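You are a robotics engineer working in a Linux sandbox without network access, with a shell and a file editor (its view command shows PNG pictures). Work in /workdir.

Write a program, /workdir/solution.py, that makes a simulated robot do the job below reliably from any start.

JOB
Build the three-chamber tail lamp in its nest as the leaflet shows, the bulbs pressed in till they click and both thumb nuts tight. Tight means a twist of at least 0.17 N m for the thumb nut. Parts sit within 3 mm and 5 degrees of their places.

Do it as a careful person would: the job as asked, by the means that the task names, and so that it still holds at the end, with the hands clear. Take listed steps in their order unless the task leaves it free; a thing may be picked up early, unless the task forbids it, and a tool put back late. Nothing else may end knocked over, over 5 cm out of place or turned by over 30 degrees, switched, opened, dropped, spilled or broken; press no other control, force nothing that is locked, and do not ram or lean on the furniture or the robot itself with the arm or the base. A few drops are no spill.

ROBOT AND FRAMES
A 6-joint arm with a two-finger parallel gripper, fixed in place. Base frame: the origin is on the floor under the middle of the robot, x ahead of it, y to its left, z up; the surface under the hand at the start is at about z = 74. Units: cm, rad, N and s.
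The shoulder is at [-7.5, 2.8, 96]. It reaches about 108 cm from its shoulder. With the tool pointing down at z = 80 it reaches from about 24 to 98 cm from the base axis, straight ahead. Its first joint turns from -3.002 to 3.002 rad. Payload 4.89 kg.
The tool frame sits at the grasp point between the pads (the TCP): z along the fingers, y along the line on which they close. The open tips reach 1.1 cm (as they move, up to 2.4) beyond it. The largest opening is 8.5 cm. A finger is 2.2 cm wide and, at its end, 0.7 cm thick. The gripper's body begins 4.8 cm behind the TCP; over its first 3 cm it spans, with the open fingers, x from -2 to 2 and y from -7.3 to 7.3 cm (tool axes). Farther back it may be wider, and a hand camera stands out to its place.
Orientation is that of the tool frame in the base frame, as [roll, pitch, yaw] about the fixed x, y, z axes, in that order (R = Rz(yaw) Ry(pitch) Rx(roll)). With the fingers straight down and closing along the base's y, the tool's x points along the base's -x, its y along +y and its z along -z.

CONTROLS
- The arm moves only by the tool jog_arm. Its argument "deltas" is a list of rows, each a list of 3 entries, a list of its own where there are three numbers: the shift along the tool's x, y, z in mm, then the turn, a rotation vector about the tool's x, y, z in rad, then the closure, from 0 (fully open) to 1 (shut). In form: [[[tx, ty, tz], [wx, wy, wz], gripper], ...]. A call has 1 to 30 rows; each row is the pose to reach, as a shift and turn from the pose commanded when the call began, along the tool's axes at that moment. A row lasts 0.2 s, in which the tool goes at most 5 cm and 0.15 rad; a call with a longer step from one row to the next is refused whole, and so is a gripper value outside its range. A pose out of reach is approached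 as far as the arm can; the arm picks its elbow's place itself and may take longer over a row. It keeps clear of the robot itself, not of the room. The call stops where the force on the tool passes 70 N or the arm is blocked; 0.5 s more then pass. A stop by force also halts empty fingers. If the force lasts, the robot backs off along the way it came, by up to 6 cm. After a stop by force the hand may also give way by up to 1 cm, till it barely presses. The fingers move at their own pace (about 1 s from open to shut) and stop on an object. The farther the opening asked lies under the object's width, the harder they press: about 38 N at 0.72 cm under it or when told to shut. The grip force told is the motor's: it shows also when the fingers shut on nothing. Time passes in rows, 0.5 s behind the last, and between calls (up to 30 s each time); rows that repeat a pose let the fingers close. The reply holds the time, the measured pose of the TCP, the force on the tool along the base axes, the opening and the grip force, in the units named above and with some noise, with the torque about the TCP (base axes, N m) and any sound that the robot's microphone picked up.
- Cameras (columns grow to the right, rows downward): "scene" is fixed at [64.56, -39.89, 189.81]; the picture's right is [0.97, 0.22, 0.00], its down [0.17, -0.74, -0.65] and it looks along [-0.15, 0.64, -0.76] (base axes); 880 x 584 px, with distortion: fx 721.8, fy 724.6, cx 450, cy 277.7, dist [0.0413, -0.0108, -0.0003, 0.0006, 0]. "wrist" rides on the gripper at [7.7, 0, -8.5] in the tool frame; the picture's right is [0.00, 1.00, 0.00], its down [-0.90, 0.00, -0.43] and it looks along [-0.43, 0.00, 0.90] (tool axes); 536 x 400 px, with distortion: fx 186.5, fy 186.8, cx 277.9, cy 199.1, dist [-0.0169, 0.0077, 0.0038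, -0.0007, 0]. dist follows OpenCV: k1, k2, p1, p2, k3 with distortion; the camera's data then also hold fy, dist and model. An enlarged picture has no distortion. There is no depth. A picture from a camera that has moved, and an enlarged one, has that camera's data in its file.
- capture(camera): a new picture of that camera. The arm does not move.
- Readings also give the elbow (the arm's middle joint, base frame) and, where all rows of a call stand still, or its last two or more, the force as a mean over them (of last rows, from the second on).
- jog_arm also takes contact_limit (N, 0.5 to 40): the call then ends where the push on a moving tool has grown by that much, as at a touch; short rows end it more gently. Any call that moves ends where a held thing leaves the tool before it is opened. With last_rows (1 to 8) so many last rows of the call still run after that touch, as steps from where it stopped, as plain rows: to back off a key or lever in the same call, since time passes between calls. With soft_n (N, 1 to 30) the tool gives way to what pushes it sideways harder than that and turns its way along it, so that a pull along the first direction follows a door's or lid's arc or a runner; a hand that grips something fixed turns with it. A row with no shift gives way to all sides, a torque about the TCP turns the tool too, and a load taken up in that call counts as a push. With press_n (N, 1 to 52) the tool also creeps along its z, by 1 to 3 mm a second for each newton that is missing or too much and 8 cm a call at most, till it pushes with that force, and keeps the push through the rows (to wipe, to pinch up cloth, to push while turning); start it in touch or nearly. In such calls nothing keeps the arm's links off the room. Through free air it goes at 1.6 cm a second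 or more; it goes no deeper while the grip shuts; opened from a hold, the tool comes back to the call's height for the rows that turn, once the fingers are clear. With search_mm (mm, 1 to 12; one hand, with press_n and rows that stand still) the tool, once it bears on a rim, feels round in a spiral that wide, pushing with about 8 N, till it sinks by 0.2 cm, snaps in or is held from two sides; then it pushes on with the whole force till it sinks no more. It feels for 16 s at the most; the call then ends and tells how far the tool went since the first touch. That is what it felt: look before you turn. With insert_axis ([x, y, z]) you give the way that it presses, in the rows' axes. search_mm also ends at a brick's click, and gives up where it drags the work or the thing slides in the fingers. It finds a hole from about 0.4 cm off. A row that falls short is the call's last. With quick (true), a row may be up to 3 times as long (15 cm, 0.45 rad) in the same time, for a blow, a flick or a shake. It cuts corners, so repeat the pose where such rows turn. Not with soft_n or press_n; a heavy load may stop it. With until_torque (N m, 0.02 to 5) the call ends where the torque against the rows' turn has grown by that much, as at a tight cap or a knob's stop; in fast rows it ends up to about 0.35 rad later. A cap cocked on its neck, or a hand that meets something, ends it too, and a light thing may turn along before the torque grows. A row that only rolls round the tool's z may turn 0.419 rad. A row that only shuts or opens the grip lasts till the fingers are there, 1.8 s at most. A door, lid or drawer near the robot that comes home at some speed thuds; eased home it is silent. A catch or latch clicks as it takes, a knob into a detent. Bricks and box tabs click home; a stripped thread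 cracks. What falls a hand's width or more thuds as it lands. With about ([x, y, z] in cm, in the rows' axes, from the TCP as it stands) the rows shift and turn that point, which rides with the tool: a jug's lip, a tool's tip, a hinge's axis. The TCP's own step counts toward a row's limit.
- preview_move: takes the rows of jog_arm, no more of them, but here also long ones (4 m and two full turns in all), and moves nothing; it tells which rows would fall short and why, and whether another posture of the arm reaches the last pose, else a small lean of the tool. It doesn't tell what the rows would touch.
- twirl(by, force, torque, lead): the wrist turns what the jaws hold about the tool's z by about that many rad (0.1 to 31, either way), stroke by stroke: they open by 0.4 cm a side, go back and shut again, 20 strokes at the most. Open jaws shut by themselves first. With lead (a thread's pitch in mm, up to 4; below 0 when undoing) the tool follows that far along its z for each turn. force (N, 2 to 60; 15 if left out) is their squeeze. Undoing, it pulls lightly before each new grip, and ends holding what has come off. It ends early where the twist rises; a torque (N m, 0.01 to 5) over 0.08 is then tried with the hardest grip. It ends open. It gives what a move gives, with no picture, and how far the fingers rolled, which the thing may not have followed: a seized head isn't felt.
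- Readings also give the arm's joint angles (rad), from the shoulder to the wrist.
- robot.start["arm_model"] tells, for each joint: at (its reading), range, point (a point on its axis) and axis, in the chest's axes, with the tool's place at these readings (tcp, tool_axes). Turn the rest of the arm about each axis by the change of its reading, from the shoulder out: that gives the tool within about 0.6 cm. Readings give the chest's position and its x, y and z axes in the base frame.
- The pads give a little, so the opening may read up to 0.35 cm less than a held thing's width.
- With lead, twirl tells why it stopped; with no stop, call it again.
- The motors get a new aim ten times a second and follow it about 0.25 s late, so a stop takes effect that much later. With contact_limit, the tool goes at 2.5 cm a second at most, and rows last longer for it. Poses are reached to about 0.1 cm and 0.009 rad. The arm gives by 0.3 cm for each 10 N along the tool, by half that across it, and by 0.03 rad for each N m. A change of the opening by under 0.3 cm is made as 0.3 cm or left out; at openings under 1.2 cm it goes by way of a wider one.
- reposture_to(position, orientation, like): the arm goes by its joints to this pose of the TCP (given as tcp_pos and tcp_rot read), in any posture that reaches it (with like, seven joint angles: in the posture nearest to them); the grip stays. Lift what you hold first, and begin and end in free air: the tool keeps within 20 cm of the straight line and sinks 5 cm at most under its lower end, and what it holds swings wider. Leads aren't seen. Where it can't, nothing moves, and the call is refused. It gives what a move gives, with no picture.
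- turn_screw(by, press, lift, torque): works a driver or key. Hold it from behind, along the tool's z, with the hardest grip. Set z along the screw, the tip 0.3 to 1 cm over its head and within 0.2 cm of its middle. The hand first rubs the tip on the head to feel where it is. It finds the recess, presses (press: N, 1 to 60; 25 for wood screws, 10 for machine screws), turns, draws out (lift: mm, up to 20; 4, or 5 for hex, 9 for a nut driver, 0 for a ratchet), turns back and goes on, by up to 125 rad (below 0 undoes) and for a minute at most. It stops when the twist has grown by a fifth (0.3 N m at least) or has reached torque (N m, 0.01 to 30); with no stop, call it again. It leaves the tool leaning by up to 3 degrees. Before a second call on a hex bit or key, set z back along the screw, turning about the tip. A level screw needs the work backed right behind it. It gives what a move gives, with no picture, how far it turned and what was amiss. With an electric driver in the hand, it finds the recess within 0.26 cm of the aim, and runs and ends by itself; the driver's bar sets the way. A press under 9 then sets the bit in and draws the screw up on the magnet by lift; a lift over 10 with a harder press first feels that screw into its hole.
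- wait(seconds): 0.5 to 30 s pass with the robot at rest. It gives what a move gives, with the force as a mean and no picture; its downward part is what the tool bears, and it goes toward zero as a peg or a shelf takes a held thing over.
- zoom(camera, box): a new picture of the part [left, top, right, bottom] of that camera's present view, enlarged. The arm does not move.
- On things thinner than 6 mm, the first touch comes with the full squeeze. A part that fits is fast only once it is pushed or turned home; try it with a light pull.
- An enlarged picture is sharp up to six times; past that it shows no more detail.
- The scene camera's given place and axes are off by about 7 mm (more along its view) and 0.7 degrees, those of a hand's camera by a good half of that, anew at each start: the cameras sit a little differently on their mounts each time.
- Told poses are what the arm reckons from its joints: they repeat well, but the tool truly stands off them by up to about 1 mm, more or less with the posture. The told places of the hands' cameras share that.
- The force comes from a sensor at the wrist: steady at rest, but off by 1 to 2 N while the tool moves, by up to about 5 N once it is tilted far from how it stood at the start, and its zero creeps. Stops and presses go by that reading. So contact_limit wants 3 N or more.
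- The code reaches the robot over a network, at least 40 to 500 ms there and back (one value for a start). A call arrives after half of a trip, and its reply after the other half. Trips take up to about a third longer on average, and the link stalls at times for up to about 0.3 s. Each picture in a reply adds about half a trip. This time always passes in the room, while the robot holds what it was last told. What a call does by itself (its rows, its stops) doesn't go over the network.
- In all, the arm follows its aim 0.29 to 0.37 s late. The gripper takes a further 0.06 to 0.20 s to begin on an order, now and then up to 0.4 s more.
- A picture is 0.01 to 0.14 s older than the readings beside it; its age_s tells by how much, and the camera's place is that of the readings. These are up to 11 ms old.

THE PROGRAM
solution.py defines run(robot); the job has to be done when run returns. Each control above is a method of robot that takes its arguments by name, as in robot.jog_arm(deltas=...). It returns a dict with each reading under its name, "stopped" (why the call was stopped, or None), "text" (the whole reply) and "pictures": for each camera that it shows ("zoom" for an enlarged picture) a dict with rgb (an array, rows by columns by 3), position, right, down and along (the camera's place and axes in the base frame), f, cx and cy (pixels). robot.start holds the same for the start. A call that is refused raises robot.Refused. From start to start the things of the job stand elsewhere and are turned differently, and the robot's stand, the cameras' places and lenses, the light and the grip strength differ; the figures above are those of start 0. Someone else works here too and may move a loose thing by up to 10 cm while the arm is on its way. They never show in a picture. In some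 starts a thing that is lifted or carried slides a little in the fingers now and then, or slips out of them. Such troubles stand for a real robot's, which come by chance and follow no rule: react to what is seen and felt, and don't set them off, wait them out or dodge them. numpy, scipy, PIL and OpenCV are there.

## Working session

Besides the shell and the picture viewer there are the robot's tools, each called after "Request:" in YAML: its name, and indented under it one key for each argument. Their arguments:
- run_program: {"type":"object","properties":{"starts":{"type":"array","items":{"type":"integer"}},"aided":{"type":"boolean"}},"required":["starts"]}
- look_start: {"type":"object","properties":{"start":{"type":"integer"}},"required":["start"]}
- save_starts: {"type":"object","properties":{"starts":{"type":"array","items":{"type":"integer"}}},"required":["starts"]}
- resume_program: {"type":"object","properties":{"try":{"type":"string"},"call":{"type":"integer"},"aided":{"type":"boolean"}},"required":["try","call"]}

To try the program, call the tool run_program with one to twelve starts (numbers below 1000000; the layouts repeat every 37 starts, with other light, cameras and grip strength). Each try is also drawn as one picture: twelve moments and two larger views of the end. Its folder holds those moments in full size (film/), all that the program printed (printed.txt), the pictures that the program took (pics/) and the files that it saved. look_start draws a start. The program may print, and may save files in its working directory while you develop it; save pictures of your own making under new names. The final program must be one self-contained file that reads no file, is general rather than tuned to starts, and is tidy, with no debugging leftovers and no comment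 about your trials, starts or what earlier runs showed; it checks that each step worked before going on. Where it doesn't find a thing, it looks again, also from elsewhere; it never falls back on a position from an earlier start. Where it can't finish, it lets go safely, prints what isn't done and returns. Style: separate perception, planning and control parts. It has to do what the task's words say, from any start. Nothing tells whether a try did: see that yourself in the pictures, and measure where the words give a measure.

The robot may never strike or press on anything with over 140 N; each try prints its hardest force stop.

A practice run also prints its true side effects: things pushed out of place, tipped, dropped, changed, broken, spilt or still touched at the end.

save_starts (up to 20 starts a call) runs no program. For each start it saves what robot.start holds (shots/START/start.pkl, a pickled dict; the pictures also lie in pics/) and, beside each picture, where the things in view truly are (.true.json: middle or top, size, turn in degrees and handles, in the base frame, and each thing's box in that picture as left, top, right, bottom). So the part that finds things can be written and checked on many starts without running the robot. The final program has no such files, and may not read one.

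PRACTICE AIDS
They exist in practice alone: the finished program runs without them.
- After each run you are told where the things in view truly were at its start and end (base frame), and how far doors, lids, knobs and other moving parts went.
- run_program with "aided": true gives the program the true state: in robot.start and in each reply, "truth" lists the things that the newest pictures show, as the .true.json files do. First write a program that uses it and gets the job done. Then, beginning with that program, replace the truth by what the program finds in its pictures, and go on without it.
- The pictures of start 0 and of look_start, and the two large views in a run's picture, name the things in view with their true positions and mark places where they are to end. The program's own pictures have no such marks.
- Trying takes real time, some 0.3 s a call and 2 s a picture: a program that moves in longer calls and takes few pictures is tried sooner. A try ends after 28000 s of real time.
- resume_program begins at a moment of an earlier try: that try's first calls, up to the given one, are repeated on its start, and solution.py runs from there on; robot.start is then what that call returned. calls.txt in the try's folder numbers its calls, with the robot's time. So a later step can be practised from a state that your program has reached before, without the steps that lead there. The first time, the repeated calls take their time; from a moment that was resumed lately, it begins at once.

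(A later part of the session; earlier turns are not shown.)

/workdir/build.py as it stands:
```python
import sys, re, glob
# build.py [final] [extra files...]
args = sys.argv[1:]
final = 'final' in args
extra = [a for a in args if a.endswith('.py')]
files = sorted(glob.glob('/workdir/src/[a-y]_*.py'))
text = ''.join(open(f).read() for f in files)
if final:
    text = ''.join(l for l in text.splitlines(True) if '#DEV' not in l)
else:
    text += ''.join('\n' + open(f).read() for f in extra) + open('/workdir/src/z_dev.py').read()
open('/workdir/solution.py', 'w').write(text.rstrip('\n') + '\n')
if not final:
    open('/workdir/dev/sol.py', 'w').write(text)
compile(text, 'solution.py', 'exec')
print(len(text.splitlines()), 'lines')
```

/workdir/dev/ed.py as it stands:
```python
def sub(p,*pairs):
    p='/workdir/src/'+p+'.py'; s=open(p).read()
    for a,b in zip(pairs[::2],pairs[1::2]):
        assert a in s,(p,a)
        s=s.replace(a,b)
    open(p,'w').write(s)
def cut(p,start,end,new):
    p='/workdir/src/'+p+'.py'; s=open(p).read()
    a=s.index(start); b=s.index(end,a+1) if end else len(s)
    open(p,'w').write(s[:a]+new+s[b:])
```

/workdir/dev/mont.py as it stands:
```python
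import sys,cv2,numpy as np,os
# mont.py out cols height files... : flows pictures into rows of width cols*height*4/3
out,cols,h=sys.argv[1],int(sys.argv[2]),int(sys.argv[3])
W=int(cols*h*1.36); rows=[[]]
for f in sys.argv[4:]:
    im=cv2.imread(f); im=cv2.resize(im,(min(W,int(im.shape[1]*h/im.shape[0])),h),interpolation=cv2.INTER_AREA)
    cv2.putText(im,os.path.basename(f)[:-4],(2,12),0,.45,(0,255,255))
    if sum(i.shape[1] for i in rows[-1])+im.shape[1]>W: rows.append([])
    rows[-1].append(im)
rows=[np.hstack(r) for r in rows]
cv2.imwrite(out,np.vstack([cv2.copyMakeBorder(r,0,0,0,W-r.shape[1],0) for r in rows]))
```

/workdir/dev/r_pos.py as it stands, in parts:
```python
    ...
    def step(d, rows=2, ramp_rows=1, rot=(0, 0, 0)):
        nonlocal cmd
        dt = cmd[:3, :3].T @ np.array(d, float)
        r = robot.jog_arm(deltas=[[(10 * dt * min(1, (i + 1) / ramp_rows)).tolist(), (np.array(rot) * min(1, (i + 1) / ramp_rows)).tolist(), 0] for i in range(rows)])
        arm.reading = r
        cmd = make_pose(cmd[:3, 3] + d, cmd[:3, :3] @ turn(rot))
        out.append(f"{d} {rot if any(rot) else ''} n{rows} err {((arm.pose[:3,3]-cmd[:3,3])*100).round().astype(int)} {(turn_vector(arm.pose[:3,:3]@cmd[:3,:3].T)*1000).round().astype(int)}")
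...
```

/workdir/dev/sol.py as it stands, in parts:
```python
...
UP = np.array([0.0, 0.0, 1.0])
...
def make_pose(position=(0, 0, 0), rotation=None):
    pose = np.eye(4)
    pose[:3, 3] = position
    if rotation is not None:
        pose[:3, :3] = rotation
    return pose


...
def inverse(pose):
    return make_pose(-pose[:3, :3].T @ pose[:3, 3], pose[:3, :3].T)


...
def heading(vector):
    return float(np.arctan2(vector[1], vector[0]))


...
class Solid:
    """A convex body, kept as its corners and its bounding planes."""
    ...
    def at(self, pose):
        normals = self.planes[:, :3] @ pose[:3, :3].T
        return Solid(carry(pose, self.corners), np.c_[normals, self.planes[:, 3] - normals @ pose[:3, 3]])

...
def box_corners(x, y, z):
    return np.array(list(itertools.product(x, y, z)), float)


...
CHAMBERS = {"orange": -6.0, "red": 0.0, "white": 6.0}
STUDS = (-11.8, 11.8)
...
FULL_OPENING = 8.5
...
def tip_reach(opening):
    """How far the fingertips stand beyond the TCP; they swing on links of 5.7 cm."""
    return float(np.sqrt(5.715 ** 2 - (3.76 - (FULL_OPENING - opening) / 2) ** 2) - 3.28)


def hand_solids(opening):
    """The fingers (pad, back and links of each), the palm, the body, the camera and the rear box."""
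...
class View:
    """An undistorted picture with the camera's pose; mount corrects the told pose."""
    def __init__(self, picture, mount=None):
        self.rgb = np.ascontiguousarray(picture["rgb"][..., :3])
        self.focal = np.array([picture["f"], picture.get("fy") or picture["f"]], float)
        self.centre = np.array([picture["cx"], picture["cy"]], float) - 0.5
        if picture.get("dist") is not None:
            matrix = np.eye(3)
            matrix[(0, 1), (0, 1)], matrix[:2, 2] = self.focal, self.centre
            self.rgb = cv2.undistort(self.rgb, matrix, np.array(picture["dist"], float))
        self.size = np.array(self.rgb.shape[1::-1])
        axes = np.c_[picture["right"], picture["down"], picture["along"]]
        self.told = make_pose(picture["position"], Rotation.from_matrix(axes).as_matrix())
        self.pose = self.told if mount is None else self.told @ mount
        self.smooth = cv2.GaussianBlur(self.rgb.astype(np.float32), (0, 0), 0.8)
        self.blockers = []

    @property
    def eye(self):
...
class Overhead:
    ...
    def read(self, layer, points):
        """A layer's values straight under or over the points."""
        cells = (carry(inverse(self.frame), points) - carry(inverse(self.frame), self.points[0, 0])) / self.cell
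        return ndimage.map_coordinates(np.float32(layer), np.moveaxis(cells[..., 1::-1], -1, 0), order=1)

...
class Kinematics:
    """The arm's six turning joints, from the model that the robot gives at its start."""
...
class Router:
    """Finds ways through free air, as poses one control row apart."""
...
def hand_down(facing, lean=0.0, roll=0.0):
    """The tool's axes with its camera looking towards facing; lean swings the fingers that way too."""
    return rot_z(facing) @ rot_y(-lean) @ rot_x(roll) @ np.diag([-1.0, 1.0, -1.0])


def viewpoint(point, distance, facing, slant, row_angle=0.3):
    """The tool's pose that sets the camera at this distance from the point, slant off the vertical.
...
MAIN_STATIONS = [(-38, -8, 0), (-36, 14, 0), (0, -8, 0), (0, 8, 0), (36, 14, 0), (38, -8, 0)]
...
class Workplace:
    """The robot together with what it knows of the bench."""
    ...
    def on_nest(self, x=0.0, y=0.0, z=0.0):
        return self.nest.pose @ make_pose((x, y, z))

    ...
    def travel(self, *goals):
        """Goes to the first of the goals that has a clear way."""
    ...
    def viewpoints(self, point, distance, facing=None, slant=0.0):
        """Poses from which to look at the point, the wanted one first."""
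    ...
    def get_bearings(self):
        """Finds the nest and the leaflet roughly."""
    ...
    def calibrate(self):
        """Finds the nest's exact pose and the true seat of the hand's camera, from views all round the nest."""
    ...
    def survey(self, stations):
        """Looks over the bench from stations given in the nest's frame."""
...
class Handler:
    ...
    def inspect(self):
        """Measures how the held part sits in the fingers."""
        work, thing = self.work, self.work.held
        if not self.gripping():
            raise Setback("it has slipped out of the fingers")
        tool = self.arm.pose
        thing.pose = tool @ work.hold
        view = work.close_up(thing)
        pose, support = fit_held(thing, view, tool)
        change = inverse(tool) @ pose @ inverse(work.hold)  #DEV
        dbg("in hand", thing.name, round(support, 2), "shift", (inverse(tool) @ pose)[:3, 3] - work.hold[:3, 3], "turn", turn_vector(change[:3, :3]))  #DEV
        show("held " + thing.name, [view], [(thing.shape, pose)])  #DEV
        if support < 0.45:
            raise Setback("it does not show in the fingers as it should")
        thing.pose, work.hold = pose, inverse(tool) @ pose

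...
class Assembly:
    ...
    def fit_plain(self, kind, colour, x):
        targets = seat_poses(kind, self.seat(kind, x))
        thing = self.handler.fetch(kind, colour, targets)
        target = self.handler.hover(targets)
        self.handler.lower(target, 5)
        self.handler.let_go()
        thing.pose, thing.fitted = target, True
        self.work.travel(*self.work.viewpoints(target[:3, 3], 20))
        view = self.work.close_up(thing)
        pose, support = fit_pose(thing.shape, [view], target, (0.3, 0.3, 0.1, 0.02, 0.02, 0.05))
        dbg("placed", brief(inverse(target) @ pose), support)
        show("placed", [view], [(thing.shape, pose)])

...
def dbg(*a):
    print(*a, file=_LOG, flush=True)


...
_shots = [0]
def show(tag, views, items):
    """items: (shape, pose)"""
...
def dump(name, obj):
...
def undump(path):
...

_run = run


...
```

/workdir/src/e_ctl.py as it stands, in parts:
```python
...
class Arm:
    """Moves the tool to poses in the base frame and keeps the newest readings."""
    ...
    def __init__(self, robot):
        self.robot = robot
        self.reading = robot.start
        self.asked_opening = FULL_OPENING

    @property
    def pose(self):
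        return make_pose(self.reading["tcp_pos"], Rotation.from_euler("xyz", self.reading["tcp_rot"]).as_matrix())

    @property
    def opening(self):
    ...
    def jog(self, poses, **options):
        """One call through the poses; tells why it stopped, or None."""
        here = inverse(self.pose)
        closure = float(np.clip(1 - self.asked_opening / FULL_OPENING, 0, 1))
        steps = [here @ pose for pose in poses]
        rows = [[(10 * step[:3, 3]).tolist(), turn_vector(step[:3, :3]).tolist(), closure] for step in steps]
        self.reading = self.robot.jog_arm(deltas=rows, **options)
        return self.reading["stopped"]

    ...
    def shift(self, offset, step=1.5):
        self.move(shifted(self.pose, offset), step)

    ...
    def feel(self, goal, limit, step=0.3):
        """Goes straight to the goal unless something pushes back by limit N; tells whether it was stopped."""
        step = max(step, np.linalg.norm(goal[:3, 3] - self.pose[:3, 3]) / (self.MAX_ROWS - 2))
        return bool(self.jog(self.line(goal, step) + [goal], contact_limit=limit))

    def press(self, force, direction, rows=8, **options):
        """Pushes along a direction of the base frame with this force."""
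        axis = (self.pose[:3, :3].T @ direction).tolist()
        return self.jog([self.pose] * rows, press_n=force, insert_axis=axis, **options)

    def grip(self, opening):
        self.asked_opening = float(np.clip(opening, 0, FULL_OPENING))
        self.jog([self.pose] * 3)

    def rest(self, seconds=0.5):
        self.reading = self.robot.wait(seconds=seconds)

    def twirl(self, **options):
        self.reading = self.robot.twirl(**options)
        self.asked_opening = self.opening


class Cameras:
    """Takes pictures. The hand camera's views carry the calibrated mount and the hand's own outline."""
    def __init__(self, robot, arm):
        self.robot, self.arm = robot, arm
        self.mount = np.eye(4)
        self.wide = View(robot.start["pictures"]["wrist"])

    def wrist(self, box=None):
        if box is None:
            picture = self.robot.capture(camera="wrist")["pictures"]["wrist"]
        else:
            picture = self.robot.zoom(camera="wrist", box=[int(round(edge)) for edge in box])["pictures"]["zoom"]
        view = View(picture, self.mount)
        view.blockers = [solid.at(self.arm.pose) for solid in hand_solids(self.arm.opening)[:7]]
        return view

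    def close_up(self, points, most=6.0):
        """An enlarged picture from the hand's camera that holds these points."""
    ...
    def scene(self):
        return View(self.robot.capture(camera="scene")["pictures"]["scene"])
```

```bash
cd /workdir; cat > dev/lg.sh <<'E'
#!/bin/bash
# lg.sh run [from-pattern] [width] [all]: the log without the noisy lines
f=/workdir/runs/$1/log.txt
sed -n "/${2:-.}/,\$p" $f | grep -v -e "sighting" -e "calib view" -e "    check" -e "leaflet score" -e "^  > " -e "refresh: new \[\] " | sed -e 's/np.float64//g; s/array//g; s/mean force: \[[^]]*\]//; s/stopped in row \([0-9]*\): the force on the tool changed by as much.*/TOUCH/; s/contact_limit/cl/; s/  */ /g' | if [ -z "$4" ]; then grep -v -E "jog_a[0-9]+ \[.*w [0-9.]+ [0-9.-]+ ?$" | sed 's/ T \[[^]]*\]//'; else cat; fi | cut -c1-${3:-200}
E
dev/lg.sh 010_start4 "located gasket" 420 | grep -v -e "^pre-" -e "'cl': 5} .* 0.[0-9]$"; python3 dev/mont.py dev/v.png 5 250 $(ls runs/010_start4/ov*.jpg | sed -n '/gasket/,$p' | grep -e gasket -e placed -e held_bezel -e nut_on -e twirled -e held_white | head -20)
```

```text
located gasket [27.142 78.094 75.455] z[-0.001 -0.001 1. ] h33.48 0.99
pick gasket [27.142 78.094 77.302] z[ 0. 0. -1.] h-146.52 open 7.0 final True cost 0.0
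in hand gasket 0.91 shift [ 0.034 -0.04 0.024] turn [-0.001 -0.005 -0. ]
in hand gasket 0.86 shift [ 0.08 0.086 -0.023] turn [ 0.002 -0.006 -0.003]
 #182 t385.1 jog_a29 {'cl': 5} [52.39, 59.41, 80.19] F [1.0, -0.1, -0.5] w 5.59 17.5 TOUCH
lowered to 1.067 force [ 1. -0.1 -0.5]
placed [ 0.105 -0.115 0.451] z[-0.021 0.004 1. ] h0.25 0.6319664281114591
located orange lens [62.012 67.796 74.042] z[-0.001 -0.001 1. ] h-48.96 0.94
pick orange lens [62.012 67.796 77.099] z[ 0. 0. -1.] h-135.00 open 5.9 final True cost 0.0
in hand orange lens 0.85 shift [-0.042 0.001 0.155] turn [ 0.001 0.026 -0.002]
in hand orange lens 0.86 shift [ 0.003 -0.03 -0.017] turn [ 0.001 -0.005 0.004]
 #202 t426.2 jog_a26 {'cl': 5} [48.08, 63.71, 81.36] F [0.1, 0.1, 1.4] w 4.49 17.5 TOUCH
lowered to 0.505 force [0.1 0.1 1.4]
placed [0.031 0.024 0.214] z[-0.009 0.007 1. ] h2.28 0.7850264363843885
located red lens [69.489 23.345 74.04 ] z[0.002 0.002 1. ] h-45.12 0.94
pick red lens [69.489 23.345 77.097] z[ 0. 0. -1.] h-165.00 open 5.9 final True cost 0.0
in hand red lens 0.79 shift [-0.044 0.058 0.136] turn [-0.009 0.016 -0.007]
in hand red lens 0.8 shift [-0.006 -0.058 -0.04 ] turn [0.003 0.005 0. ]
 #221 t466.4 jog_a27 {'cl': 5} [52.25, 59.49, 81.47] F [0.3, -0.7, 1.1] w 4.49 17.0 TOUCH
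lowered to 0.697 force [ 0.3 -0.7 1.1]
placed [-0.048 0.088 -0.145] z[ 0.032 -0.016 0.999] h-1.08 0.48964823655981116
located white lens [76.446 33.377 74.083] z[0. 0.001 1. ] h-48.03 0.92
pick white lens [76.446 33.377 77.14 ] z[ 0. 0. -1.] h-165.00 open 5.9 final True cost 0.0
in hand white lens 0.83 shift [0.025 0.018 0.127] turn [-0.003 0.039 -0.004]
in hand white lens 0.9 shift [-0.033 -0.011 0.029] turn [ 0.002 -0. -0.003]
 #241 t507.7 jog_a27 {'cl': 5} [56.47, 55.16, 81.36] F [0.8, -0.2, 0.0] w 4.49 17.3 TOUCH
lowered to 0.445 force [ 0.8 -0.2 0. ]
placed [ 0.041 0.065 -0.094] z[-0.022 -0.011 1. ] h-0.33 0.5770167699236384
located bezel [70.119 44.549 75.414] z[0. 0. 1.] h47.02 0.8
pick bezel [70.119 44.549 77.262] z[ 0. 0. -1.] h-132.98 open 7.0 final True cost 0.0
in hand bezel 0.81 shift [ 0.028 -0.034 0.009] turn [ 0.005 0.011 -0.003]
in hand bezel 0.74 shift [-0. 0.039 -0.001] turn [ 0.004 0.009 -0.001]
 #260 t544.5 jog_a29 {'cl': 5} [52.3, 59.47, 83.06] F [0.5, -0.2, -0.6] w 5.59 20.3 TOUCH
lowered to 3.202 force [ 0.5 -0.2 -0.6]
placed [-0.094 0.21 0.041] z[-0.011 0.001 1. ] h-0.04 0.35472675099713813
located nut [82.773 39.899 74.027] z[-0. 0. 1.] h-41.43 0.71
pick nut [82.773 39.899 76.821] z[ 0. 0. -1.] h-165.00 open 3.7399999999999998 final True cost 0.0
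in hand nut 0.89 shift [-0.161 0.039 0.258] turn [-0.001 0.065 -0.006]
in hand nut 0.8 shift [-0.034 -0.082 0.007] turn [ 0.002 -0.012 0. ]
 #283 t590.0 jog_a20 {'cl': 3} [43.98, 67.54, 83.03] F [0.6, 0.1, 0.1] w 2.39 21.1 TOUCH
lowered to 1.16 force [0.6 0.1 0.1]
 #285 t611.7 twirl0 {'by': 31, 'force': 15, 'torque': 0.25, 'lead': 1} [43.97, 67.59, 82.91] F [0.4, -0.8, 0.5] w 0.0 28.8 fingers rolled: 3.316 strokes: 2 stopped: the grip shut on nothing
twirled 1.0406341429434605 , 0.01]
grip_width: 0.0
gripper_force: 28.8
joint angles: [0.874, 0.808, 0.0, 1.258, 2.108, 1.536, -0.443]
elbow: [25.19, 24.0, 125.31]
chest position: [0.01, 0.0, 96.0]
chest axes: [[1.0, 0.0, 0.0], [0.0, 1.0, 0.0], [0.0, 0.0, 1.0]]
fingers rolled: 3.316
strokes: 2
stopped: the grip shut on nothing
 #287 t614.7 twirl0 {'by': 31, 'force': 15, 'torque': 0.25, 'lead': 1} [43.97, 67.59, 82.91] F [0.5, -1.4, 0.1] w 0.0 29.2 fingers rolled: 0.0 strokes: 0 stopped: the jaws are shut, and hold nothing
twirled 1.0406341429434605 rip_width: 0.0
gripper_force: 29.2
joint angles: [0.874, 0.808, 0.0, 1.258, 2.108, 1.536, -0.443]
elbow: [25.19, 24.0, 125.31]
chest position: [0.01, 0.0, 96.0]
chest axes: [[1.0, 0.0, 0.0], [0.0, 1.0, 0.0], [0.0, 0.0, 1.0]]
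fingers rolled: 0.0
strokes: 0
stopped: the jaws are shut, and hold nothing
 #289 t617.6 twirl0 {'by': 31, 'force': 15, 'torque': 0.25, 'lead': 1} [43.97, 67.59, 82.91] F [0.7, -0.9, 0.4] w 0.0 28.5 fingers rolled: 0.0 strokes: 0 stopped: the jaws are shut, and hold nothing
twirled 1.0406341429434605 rip_width: 0.0
gripper_force: 28.5
joint angles: [0.874, 0.808, 0.0, 1.258, 2.108, 1.536, -0.443]
elbow: [25.19, 24.0, 125.31]
chest position: [0.01, 0.0, 96.0]
chest axes: [[1.0, 0.0, 0.0], [0.0, 1.0, 0.0], [0.0, 0.0, 1.0]]
fingers rolled: 0.0
strokes: 0
stopped: the jaws are shut, and hold nothing
 #291 t620.6 twirl0 {'by': 31, 'force': 15, 'torque': 0.25, 'lead': 1} [43.97, 67.59, 82.91] F [0.9, -0.7, 0.6] w 0.0 28.5 fingers rolled: 0.0 strokes: 0 stopped: the jaws are shut, and hold nothing
twirled 1.0406341429434605 rip_width: 0.0
gripper_force: 28.5
joint angles: [0.874, 0.808, 0.0, 1.258, 2.108, 1.536, -0.443]
elbow: [25.19, 24.0, 125.31]
chest position: [0.01, 0.0, 96.0]
chest axes: [[1.0, 0.0, 0.0], [0.0, 1.0, 0.0], [0.0, 0.0, 1.0]]
fingers rolled: 0.0
strokes: 0
stopped: the jaws are shut, and hold nothing
 #293 t623.6 twirl0 {'by': 31, 'force': 15, 'torque': 0.25, 'lead': 1} [43.97, 67.59, 82.91] F [0.4, -0.9, 0.6] w 0.0 28.9 fingers rolled: 0.0 strokes: 0 stopped: the jaws are shut, and hold nothing
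twirled 1.0406341429434605 rip_width: 0.0
gripper_force: 28.9
joint angles: [0.874, 0.808, 0.0, 1.258, 2.108, 1.536, -0.443]
elbow: [25.19, 24.0, 125.31]
chest position: [0.01, 0.0, 96.0]
chest axes: [[1.0, 0.0, 0.0], [0.0, 1.0, 0.0], [0.0, 0.0, 1.0]]
fingers rolled: 0.0
strokes: 0
stopped: the jaws are shut, and hold nothing
located nut [86.251 46.046 74.032] z[ 0. -0. 1.] h-59.20 0.61
pick nut [85.679 45.893 77.024] z[ 0.239 0.064 -0.969] h-165.00 open 3.7399999999999998 final False cost 0.5
in hand nut 0.87 shift [-0.05 -0.018 0.097] turn [-0.001 0.055 0. ]
park [59.631 31.172 74.036] z[0. 0. 1.] h-60.00
in hand nut 0.88 shift [0.001 0.047 0.019] turn [ 0.002 -0.004 -0.008]
 #311 t660.4 jog_a17 {'cl': 4} [58.85, 30.96, 77.02] F [-0.2, -0.1, 2.7] w 2.32 20.9
lowered to -0.056 force [-0.2 -0.1 2.7]
located nut [59.582 31.151 73.988] z[-0.001 0.001 1. ] h-61.15 0.95
pick nut [59.582 31.151 76.783] z[ 0. 0. -1.] h-165.00 open 3.7399999999999998 final True cost 0.0
in hand nut 0.92 shift [-0.182 0.019 0.216] turn [0. 0.06 0.003]
in hand nut 0.78 shift [-0.066 -0.043 0.003] turn [-0.004 -0.047 -0.002]
 #335 t702.7 jog_a19 {'cl': 3} [60.45, 50.88, 82.73] F [-0.1, -0.4, 0.3] w 2.32 20.1 TOUCH
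lowered to 0.942 force [-0.1 -0.4 0.3]
 #337 t724.4 twirl0 {'by': 31, 'force': 15, 'torque': 0.25, 'lead': 1} [60.46, 50.94, 82.47] F [0.3, 0.3, 0.3] w 0.0 29.1 fingers rolled: 2.793 strokes: 2 stopped: the grip shut on nothing
twirled 0.6799346923725551 0.01]
grip_width: 0.0
gripper_force: 29.1
joint angles: [0.569, 0.768, 0.0, 1.337, 2.107, 1.564, -0.581]
elbow: [30.48, 16.49, 126.59]
chest position: [0.01, 0.0, 96.0]
chest axes: [[1.0, 0.0, 0.0], [0.0, 1.0, 0.0], [0.0, 0.0, 1.0]]
fingers rolled: 2.793
strokes: 2
stopped: the grip shut on nothing
 #339 t727.4 twirl0 {'by': 31, 'force': 15, 'torque': 0.25, 'lead': 1} [60.46, 50.94, 82.47] F [0.6, 0.1, -0.1] w 0.0 28.9 fingers rolled: 0.0 strokes: 0 stopped: the jaws are shut, and hold nothing
twirled 0.6799346923725551 ip_width: 0.0
gripper_force: 28.9
joint angles: [0.569, 0.768, 0.0, 1.337, 2.107, 1.564, -0.581]
elbow: [30.48, 16.49, 126.59]
chest position: [0.01, 0.0, 96.0]
chest axes: [[1.0, 0.0, 0.0], [0.0, 1.0, 0.0], [0.0, 0.0, 1.0]]
fingers rolled: 0.0
strokes: 0
stopped: the jaws are shut, and hold nothing
 #341 t730.4 twirl0 {'by': 31, 'force': 15, 'torque': 0.25, 'lead': 1} [60.46, 50.94, 82.47] F [0.7, 0.3, 0.3] w 0.0 29.0 fingers rolled: 0.0 strokes: 0 stopped: the jaws are shut, and hold nothing
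twirled 0.6799346923725551 ip_width: 0.0
gripper_force: 29.0
joint angles: [0.569, 0.768, 0.0, 1.337, 2.107, 1.564, -0.581]
elbow: [30.48, 16.49, 126.59]
chest position: [0.01, 0.0, 96.0]
chest axes: [[1.0, 0.0, 0.0], [0.0, 1.0, 0.0], [0.0, 0.0, 1.0]]
fingers rolled: 0.0
strokes: 0
stopped: the jaws are shut, and hold nothing
 #343 t733.4 twirl0 {'by': 31, 'force': 15, 'torque': 0.25, 'lead': 1} [60.46, 50.94, 82.47] F [0.5, 0.0, 0.4] w 0.0 28.9 fingers rolled: 0.0 strokes: 0 stopped: the jaws are shut, and hold nothing
twirled 0.6799346923725551 ip_width: 0.0
gripper_force: 28.9
joint angles: [0.569, 0.768, 0.0, 1.337, 2.107, 1.564, -0.581]
elbow: [30.48, 16.49, 126.59]
chest position: [0.01, 0.0, 96.0]
chest axes: [[1.0, 0.0, 0.0], [0.0, 1.0, 0.0], [0.0, 0.0, 1.0]]
fingers rolled: 0.0
strokes: 0
stopped: the jaws are shut, and hold nothing
 #345 t736.3 twirl0 {'by': 31, 'force': 15, 'torque': 0.25, 'lead': 1} [60.46, 50.94, 82.47] F [0.5, 0.0, 0.4] w 0.0 28.6 fingers rolled: 0.0 strokes: 0 stopped: the jaws are shut, and hold nothing
twirled 0.6799346923725551 ip_width: 0.0
gripper_force: 28.6
joint angles: [0.569, 0.768, 0.0, 1.337, 2.107, 1.564, -0.581]
elbow: [30.48, 16.49, 126.59]
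chest position: [0.01, 0.0, 96.0]
chest axes: [[1.0, 0.0, 0.0], [0.0, 1.0, 0.0], [0.0, 0.0, 1.0]]
fingers rolled: 0.0
strokes: 0
stopped: the jaws are shut, and hold nothing
```

View /workdir/dev/v.png

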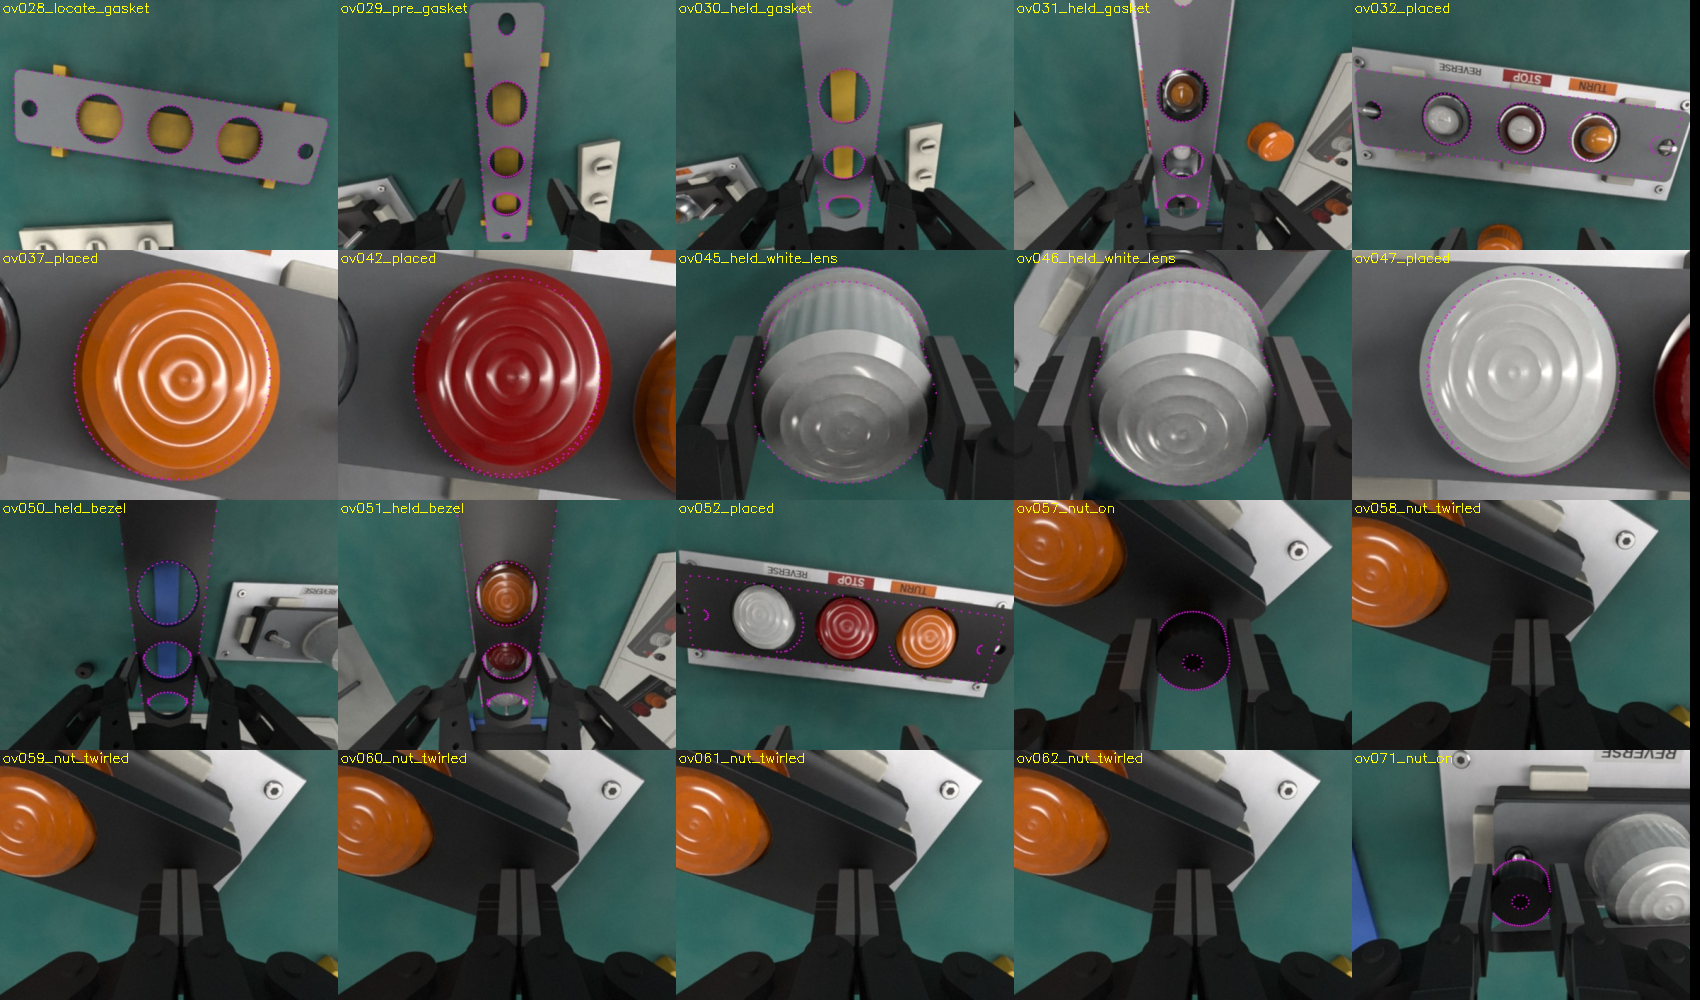

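```bash
cd /workdir; python3 - <<'E'
import sys; sys.path.insert(0,'dev')
from ed import sub,cut
sub('e_ctl','''        self.wide = View(robot.start["pictures"]["wrist"])
''','''        self.wide = View(robot.start["pictures"]["wrist"])
        self.tool_in_camera = inverse(self.wide.told) @ arm.pose
''','''        view.blockers = [solid.at(self.arm.pose) for solid in hand_solids(self.arm.opening)[:7]]
''','''        view.tool = self.arm.pose = view.told @ self.tool_in_camera
        view.blockers = [solid.at(view.tool) for solid in hand_solids(self.arm.opening)[:7]]
''','''        self.reading = robot.start
        self.asked_opening = FULL_OPENING

    @property
    def pose(self):
        return make_pose(self.reading["tcp_pos"], Rotation.from_euler("xyz", self.reading["tcp_rot"]).as_matrix())
''','''        self.asked_opening = FULL_OPENING
        self.note(robot.start)

    def note(self, reading):
        self.reading = reading
        self.pose = make_pose(reading["tcp_pos"], Rotation.from_euler("xyz", reading["tcp_rot"]).as_matrix())
''','self.reading = self.robot.jog_arm(deltas=rows, **options)','self.note(self.robot.jog_arm(deltas=rows, **options))',
'self.reading = self.robot.wait(seconds=seconds)','self.note(self.robot.wait(seconds=seconds))',
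'self.reading = self.robot.twirl(**options)','self.note(self.robot.twirl(**options))')
sub('b_see','''        self.blockers = []
''','''        self.blockers = []
        self.tool = None
''')
sub('g_handle','''        tool = self.arm.pose
        thing.pose = tool @ work.hold
        view = work.close_up(thing)
''','''        thing.pose = self.arm.pose @ work.hold
        view = work.close_up(thing)
        tool = view.tool
        thing.pose = tool @ work.hold
        dump(f"held{_shots[0] + 1}", (thing, view, work.nest))  #DEV
''')
cut('h_build','def run',None,'''    def steps(self):
        yield self.fit_plain, "reflector", "", 0
        for colour, x in CHAMBERS.items():
            yield self.fit_bulb, "orange" if colour == "orange" else "clear", x
        yield self.fit_plain, "gasket", "", 0
        for colour, x in CHAMBERS.items():
            yield self.fit_plain, "lens", colour, x
        yield self.fit_plain, "bezel", "", 0
        for x in STUDS:
            yield self.fit_nut, x


def prepare(robot):
    work = Workplace(robot)
    work.get_bearings()
    work.calibrate()
    work.survey(MAIN_STATIONS)
    return work


def run(robot):
    work = restore(robot) if RESUME else prepare(robot)
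    job = Assembly(work)
    for index, (step, *arguments) in enumerate(job.steps()):
        if FIRST <= index <= LAST:
            checkpoint(work, index)
            step(*arguments)
    work.cameras.scene()
''')
sub('h_build','''        thing.pose, thing.fitted = target, True
        self.work.travel(*self.work.viewpoints(target[:3, 3], 20))''','''        thing.pose, thing.fitted = target, True
        self.work.nest.kind = "nest"
        self.work.travel(*self.work.viewpoints(target[:3, 3], 20))''')
sub('z_dev','''_run = run
''','''def checkpoint(work, index):
    work.arm.rest()
    dbg("CHECKPOINT step", index, "call", work.arm.robot.n)
    plain = lambda o: {k: v for k, v in o.__dict__.items()}
    d = plain(work)
    for k in ("arm", "cameras", "kinematics", "router"):
        d.pop(k)
    d["clutter"] = [s.corners for s in work.clutter]
    c = plain(work.cameras); c.pop("robot"); c.pop("arm")
    dump(f"ck{index}", (d, c, plain(work.kinematics), work.arm.asked_opening))


def restore(robot):
    d, c, k, opening = undump(f"/workdir/runs/{RESUME}/ck{FIRST}.pkl")
    work = Workplace.__new__(Workplace)
    work.__dict__.update(d)
    work.clutter = [Solid(s) for s in d["clutter"]]
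    work.arm = Arm(robot)
    work.arm.asked_opening = opening
    work.cameras = Cameras.__new__(Cameras)
    work.cameras.__dict__.update(c, robot=robot, arm=work.arm)
    work.kinematics = Kinematics.__new__(Kinematics)
    work.kinematics.__dict__.update(k)
    work.router = Router(work.kinematics)
    return work


_run = run
''')
s=open('build.py').read()
s=s.replace("    text += ''.join(","    o = dict(a.split('=') for a in args if '=' in a)\n    text += f\"\\nRESUME, FIRST, LAST = {o.get('resume')!r}, {o.get('first', 0)}, {o.get('last', 99)}\\n\"\n    text += ''.join(")
open('build.py','w').write(s)
E
python3 build.py last=4
```

```text
1870 lines
```

Request:
run_program:
  starts: [4]
  aided: true

```text
start 4: the program ran to its end; ended at 409 s after 198 calls; force stops 0; side effects: none; picture: runs/011_start4/film.png
truly, at the start (base frame, cm): triple reflector middle [45.8, 50.3, 74.8], turned 108.0 degrees; lamp gasket middle [27.1, 78.0, 75.6], turned 34.0 degrees; lamp bezel middle [70.0, 44.4, 75.8], turned 47.0 degrees; orange lens middle [62.0, 67.7, 75.8], turned 113.0 degrees; red lens middle [69.4, 23.3, 75.8], turned 124.0 degrees; white lens middle [76.4, 33.3, 75.8], turned -4.0 degrees; orange wedge bulb middle [43.5, 93.6, 75.0], turned 64.0 degrees; clear wedge bulb middle [34.2, 65.3, 75.0], turned 17.0 degrees; clear wedge bulb middle [37.2, 74.1, 75.0], turned 112.0 degrees; thumb nut middle [86.2, 46.0, 74.8], turned 64.0 degrees; thumb nut middle [82.7, 39.8, 74.8], turned -77.0 degrees; yellow parts rest middle [27.1, 78.0, 74.7], turned -56.0 degrees; lamp housing middle [52.3, 59.4, 77.5], turned -45.0 degrees; bulb rack middle [25.1, 90.9, 75.0], turned -45.0 degrees
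truly, at the end (base frame, cm): triple reflector middle [52.4, 59.5, 77.7], turned -45.0 degrees; lamp gasket middle [52.4, 59.5, 78.5], turned -45.0 degrees; lamp bezel middle [70.0, 44.4, 75.8], turned 47.0 degrees; orange lens middle [62.0, 67.7, 75.8], turned 113.0 degrees; red lens middle [69.4, 23.3, 75.8], turned 124.0 degrees; white lens middle [76.4, 33.3, 75.8], turned -4.0 degrees; orange wedge bulb middle [48.1, 63.7, 78.7], turned -45.0 degrees; clear wedge bulb middle [56.6, 55.2, 78.7], turned 136.0 degrees; clear wedge bulb middle [52.3, 59.5, 78.7], turned -45.0 degrees; thumb nut middle [86.2, 46.0, 74.8], turned 64.0 degrees; thumb nut middle [82.7, 39.8, 74.8], turned -77.0 degrees; lamp housing middle [52.3, 59.5, 77.5], turned -45.0 degrees; leaflet middle [79.8, 71.0, 87.3], turned -46.0 degrees; blue parts rest middle [70.0, 44.4, 74.7], turned -43.0 degrees; yellow parts rest middle [27.1, 78.0, 74.7], turned -56.0 degrees; bulb rack middle [25.1, 90.9, 75.0], turned -45.0 degrees
```

```bash
cd /workdir; dev/lg.sh 011_start4 "CHECKP" 150 | grep -e "in hand" -e lowered -e placed -e CHECK;  dev/lg.sh 011_start4 "pick gasket" 150 1 | tail -16; ls runs/011_start4/*.jpg | tail -3;  python3 dev/mont.py dev/v.png 2 560 $(ls runs/011_start4/ov*.jpg | tail -2)
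```

```text
CHECKPOINT step 0 call 32
in hand reflector 0.76 shift [ 0.015 0.028 -0.02 ] turn [-0.004 0.002 -0.001]
in hand reflector 0.76 shift [0.002 0.02 0.007] turn [-0.004 -0.01 -0. ]
lowered to 0.014 force [-0.4 -0.6 2.6]
placed [0.039 0.057 0.031] z[ 0.005 -0.024 1. ] h-0.11 0.771322332907819
CHECKPOINT step 1 call 55
in hand orange bulb 0.76 shift [ 0.011 -0.015 -0.003] turn [ 0.014 -0.036 0.044]
in hand orange bulb 0.75 shift [-0.011 0.007 0.09 ] turn [-0.01 -0.029 0.025]
lowered to -0.024 force [-0.2 0.6 2.9]
in hand orange bulb 0.89 shift [-0.072 0.032 -0.018] turn [-0.009 -0.008 -0.027]
in hand orange bulb 0.88 shift [-0.002 -0.002 -0.014] turn [-0.014 -0.013 -0.003]
lowered to 0.31 force [ 0.7 1.5 -0.9]
CHECKPOINT step 2 call 108
in hand clear bulb 0.91 shift [-0.091 0.025 -0.054] turn [-0.01 0.012 -0.005]
in hand clear bulb 0.84 shift [ 0.036 0.005 -0.1 ] turn [-0.014 -0.014 -0.004]
lowered to 0.812 force [-0.2 1.4 -1.6]
CHECKPOINT step 3 call 143
in hand clear bulb 0.86 shift [ 0.011 0.029 -0.032] turn [-0.002 0.003 0.009]
in hand clear bulb 0.8 shift [ 0.146 -0.004 0.074] turn [ 0.001 -0.021 -0.004]
lowered to 0.519 force [ 1.4 -3.6 0.9]
CHECKPOINT step 4 call 177
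in hand gasket 0.91 shift [ 0.065 0.024 -0.003] turn [-0.001 -0.004 0.004]
in hand gasket 0.91 shift [ 0.007 -0.025 0.041] turn [ 0.01 -0.002 0.001]
lowered to 1.096 force [ 1. -0.6 0.6]
placed [0.048 0.043 0.416] z[-0.029 0.004 1. ] h0.33 0.6418924557120729
pre-grasp [27.156 78.082 75.462] z[ 0.003 -0.003 1. ] h33.53 0.94 moved [ 0.019 -0.01 0.004]
 #184 t377.2 jog_a2 [27.14, 78.12, 81.78] F [0.7, -0.6, 0.5] T [0.08, 0.06, 0.03] w 7.08 0.1
 #185 t382.0 jog_a19 {'cl': 5} [27.13, 78.07, 77.37] F [0.4, -0.4, 0.6] T [0.06, 0.02, 0.03] w 7.08 0.1
 #186 t383.9 jog_a3 [27.12, 78.07, 77.29] F [0.1, -0.5, 1.5] T [-0.02, 0.03, 0.03] w 5.59 16.8 
 #187 t386.1 jog_a6 [27.13, 78.07, 81.83] F [0.0, -0.4, -0.8] T [0.06, -0.03, 0.02] w 5.59 17.9
in hand gasket 0.91 shift [ 0.065 0.024 -0.003] turn [-0.001 -0.004 0.004]
 #189 t391.1 jog_a16 [52.3, 59.41, 83.6] F [0.8, -0.5, 0.1] T [0.09, 0.09, 0.02] w 5.59 17.3
in hand gasket 0.91 shift [ 0.007 -0.025 0.041] turn [ 0.01 -0.002 0.001]
 #191 t393.1 jog_a2 [52.46, 59.37, 83.17] F [0.6, -0.6, -0.1] T [0.08, 0.05, 0.0] w 5.59 17.2
 #192 t394.4 jog_a2 [52.39, 59.44, 83.18] F [0.3, -0.5, -0.3] T [0.08, 0.01, 0.0] w 5.59 17.4
 #193 t399.8 jog_a29 {'cl': 5} [52.39, 59.49, 80.2] F [1.0, -0.6, 0.6] T [0.09, 0.08, 0.0] w 5.59 17.4 TOUCH
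lowered to 1.096 force [ 1. -0.6 0.6]
 #194 t401.5 jog_a3 [52.38, 59.49, 80.2] F [1.3, -0.8, 0.9] T [0.12, 0.15, 0.01] w 6.33 0.0 
 #195 t403.6 jog_a6 [52.36, 59.48, 84.71] F [0.1, -0.4, 0.7] T [0.07, 0.0, 0.01] w 6.33 0.0
 #196 t407.6 jog_a15 [56.31, 64.53, 87.73] F [0.4, -1.7, -0.7] T [0.25, 0.03, -0.02] w 6.33 0.0
placed [0.048 0.043 0.416] z[-0.029 0.004 1. ] h0.33 0.6418924557120729
runs/011_start4/ov030_held_gasket.jpg
runs/011_start4/ov031_held_gasket.jpg
runs/011_start4/ov032_placed.jpg
```

View /workdir/dev/v.png

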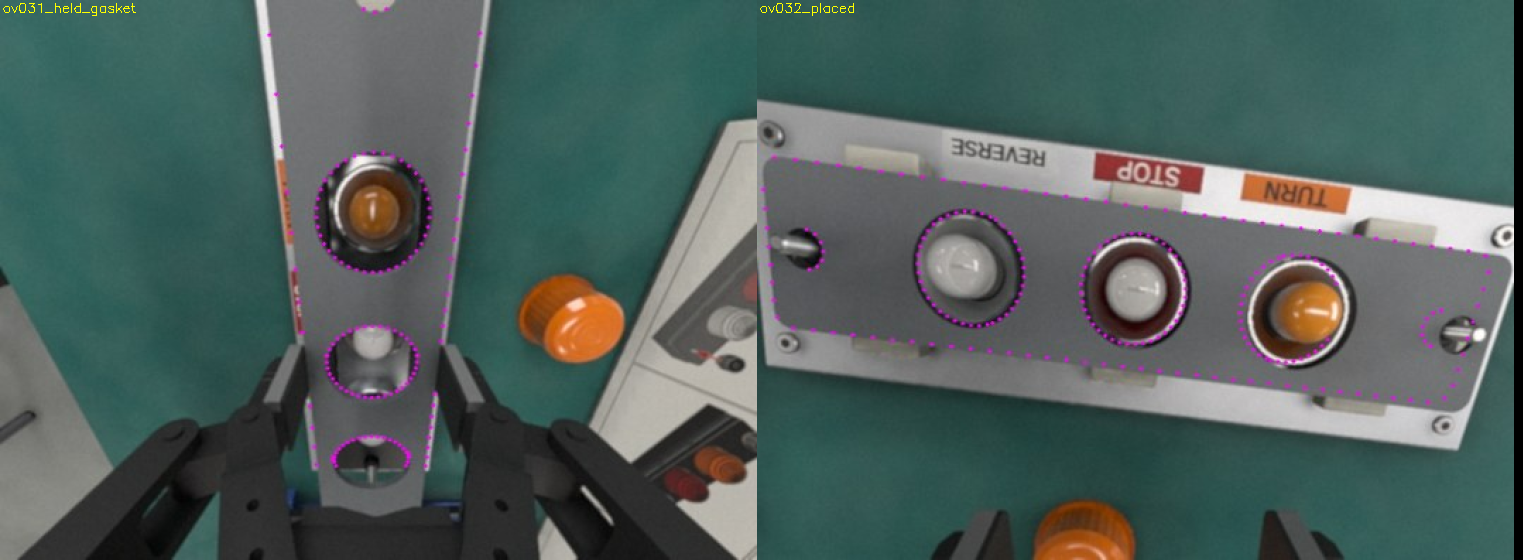

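```bash
cd /workdir; cat > dev/r_x.py <<'E'
def run(robot):
    work = restore(robot)
    arm = work.arm
    g = [t for t in work.things if t.kind == "gasket"][0]
    g.pose = work.on_nest(0, 0, 3.3); g.fitted = True
    f = heading(work.nest.pose[:3, 1])
    def looks():
        vs = []
        for x, sl in ((-10, 1.25), (10, 1.25), (0, 1.25)):
            p = work.on_nest(x, 0, 2.7)[:3, 3]
            pose = viewpoint(p, 22, f + np.pi, 0.9, -0.55) if 0 else viewpoint(p, 20, f, sl, -0.1)
            work.travel(pose, viewpoint(p, 24, f, 1.1, 0.0), viewpoint(p, 24, f, 0.9, 0.2))
            vs.append(work.cameras.close_up(p + box_corners((-3, 3), (-3, 3), (0,))))
        show("side", vs, [])
    looks()
    arm.asked_opening = 0
    top = work.on_nest(3, 0, 3.7)[:3, 3] + UP * tip_reach(0)
    work.travel(make_pose(top + UP * 4, hand_down(f)))
    arm.grip(0)
    arm.feel(make_pose(top - UP * 1.2, hand_down(f)), 3, 0.1)
    dbg("touch", arm.pose[2, 3] - top[2])
    for force in (3, 6, 10, 16, 24):
        arm.press(force, -UP)
        dbg("pressed", force, arm.pose[2, 3] - top[2])
    arm.shift(UP * 5)
    looks()
    work.cameras.scene()
E
python3 build.py dev/r_x.py resume=011_start4 first=4; tail -3 runs/011_start4/calls.txt
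```

```text
1898 lines
196 407.6 s jog_arm
197 408.0 s zoom
198 408.5 s capture
```

Request:
resume_program:
  try: "011_start4"
  call: 196
  aided: true

```text
start 4: the program ran to its end; ended at 451 s after 22 calls; force stops 0; side effects: none; picture: runs/012_start4/film.png
truly, at the start (base frame, cm): triple reflector middle [45.8, 50.3, 74.8], turned 108.0 degrees; lamp gasket middle [27.1, 78.0, 75.6], turned 34.0 degrees; lamp bezel middle [70.0, 44.4, 75.8], turned 47.0 degrees; orange lens middle [62.0, 67.7, 75.8], turned 113.0 degrees; red lens middle [69.4, 23.3, 75.8], turned 124.0 degrees; white lens middle [76.4, 33.3, 75.8], turned -4.0 degrees; orange wedge bulb middle [43.5, 93.6, 75.0], turned 64.0 degrees; clear wedge bulb middle [34.2, 65.3, 75.0], turned 17.0 degrees; clear wedge bulb middle [37.2, 74.1, 75.0], turned 112.0 degrees; thumb nut middle [86.2, 46.0, 74.8], turned 64.0 degrees; thumb nut middle [82.7, 39.8, 74.8], turned -77.0 degrees; yellow parts rest middle [27.1, 78.0, 74.7], turned -56.0 degrees; lamp housing middle [52.3, 59.4, 77.5], turned -45.0 degrees; bulb rack middle [25.1, 90.9, 75.0], turned -45.0 degrees
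truly, at the end (base frame, cm): triple reflector middle [52.4, 59.5, 77.7], turned -45.0 degrees; lamp gasket middle [52.4, 59.6, 77.8], turned -45.0 degrees; lamp bezel middle [70.0, 44.4, 75.8], turned 47.0 degrees; orange lens middle [62.0, 67.7, 75.8], turned 113.0 degrees; red lens middle [69.4, 23.3, 75.8], turned 124.0 degrees; white lens middle [76.4, 33.3, 75.8], turned -4.0 degrees; orange wedge bulb middle [48.1, 63.7, 78.7], turned -45.0 degrees; clear wedge bulb middle [56.6, 55.2, 78.7], turned 136.0 degrees; clear wedge bulb middle [52.3, 59.5, 78.7], turned -45.0 degrees; thumb nut middle [86.2, 46.0, 74.8], turned 64.0 degrees; thumb nut middle [82.7, 39.8, 74.8], turned -77.0 degrees; lamp housing middle [52.3, 59.5, 77.5], turned -45.0 degrees; blue parts rest middle [70.0, 44.4, 74.7], turned -43.0 degrees; yellow parts rest middle [27.1, 78.0, 74.7], turned -56.0 degrees; leaflet middle [79.8, 71.0, 87.3], turned -46.0 degrees; bulb rack middle [25.1, 90.9, 75.0], turned -45.0 degrees
```

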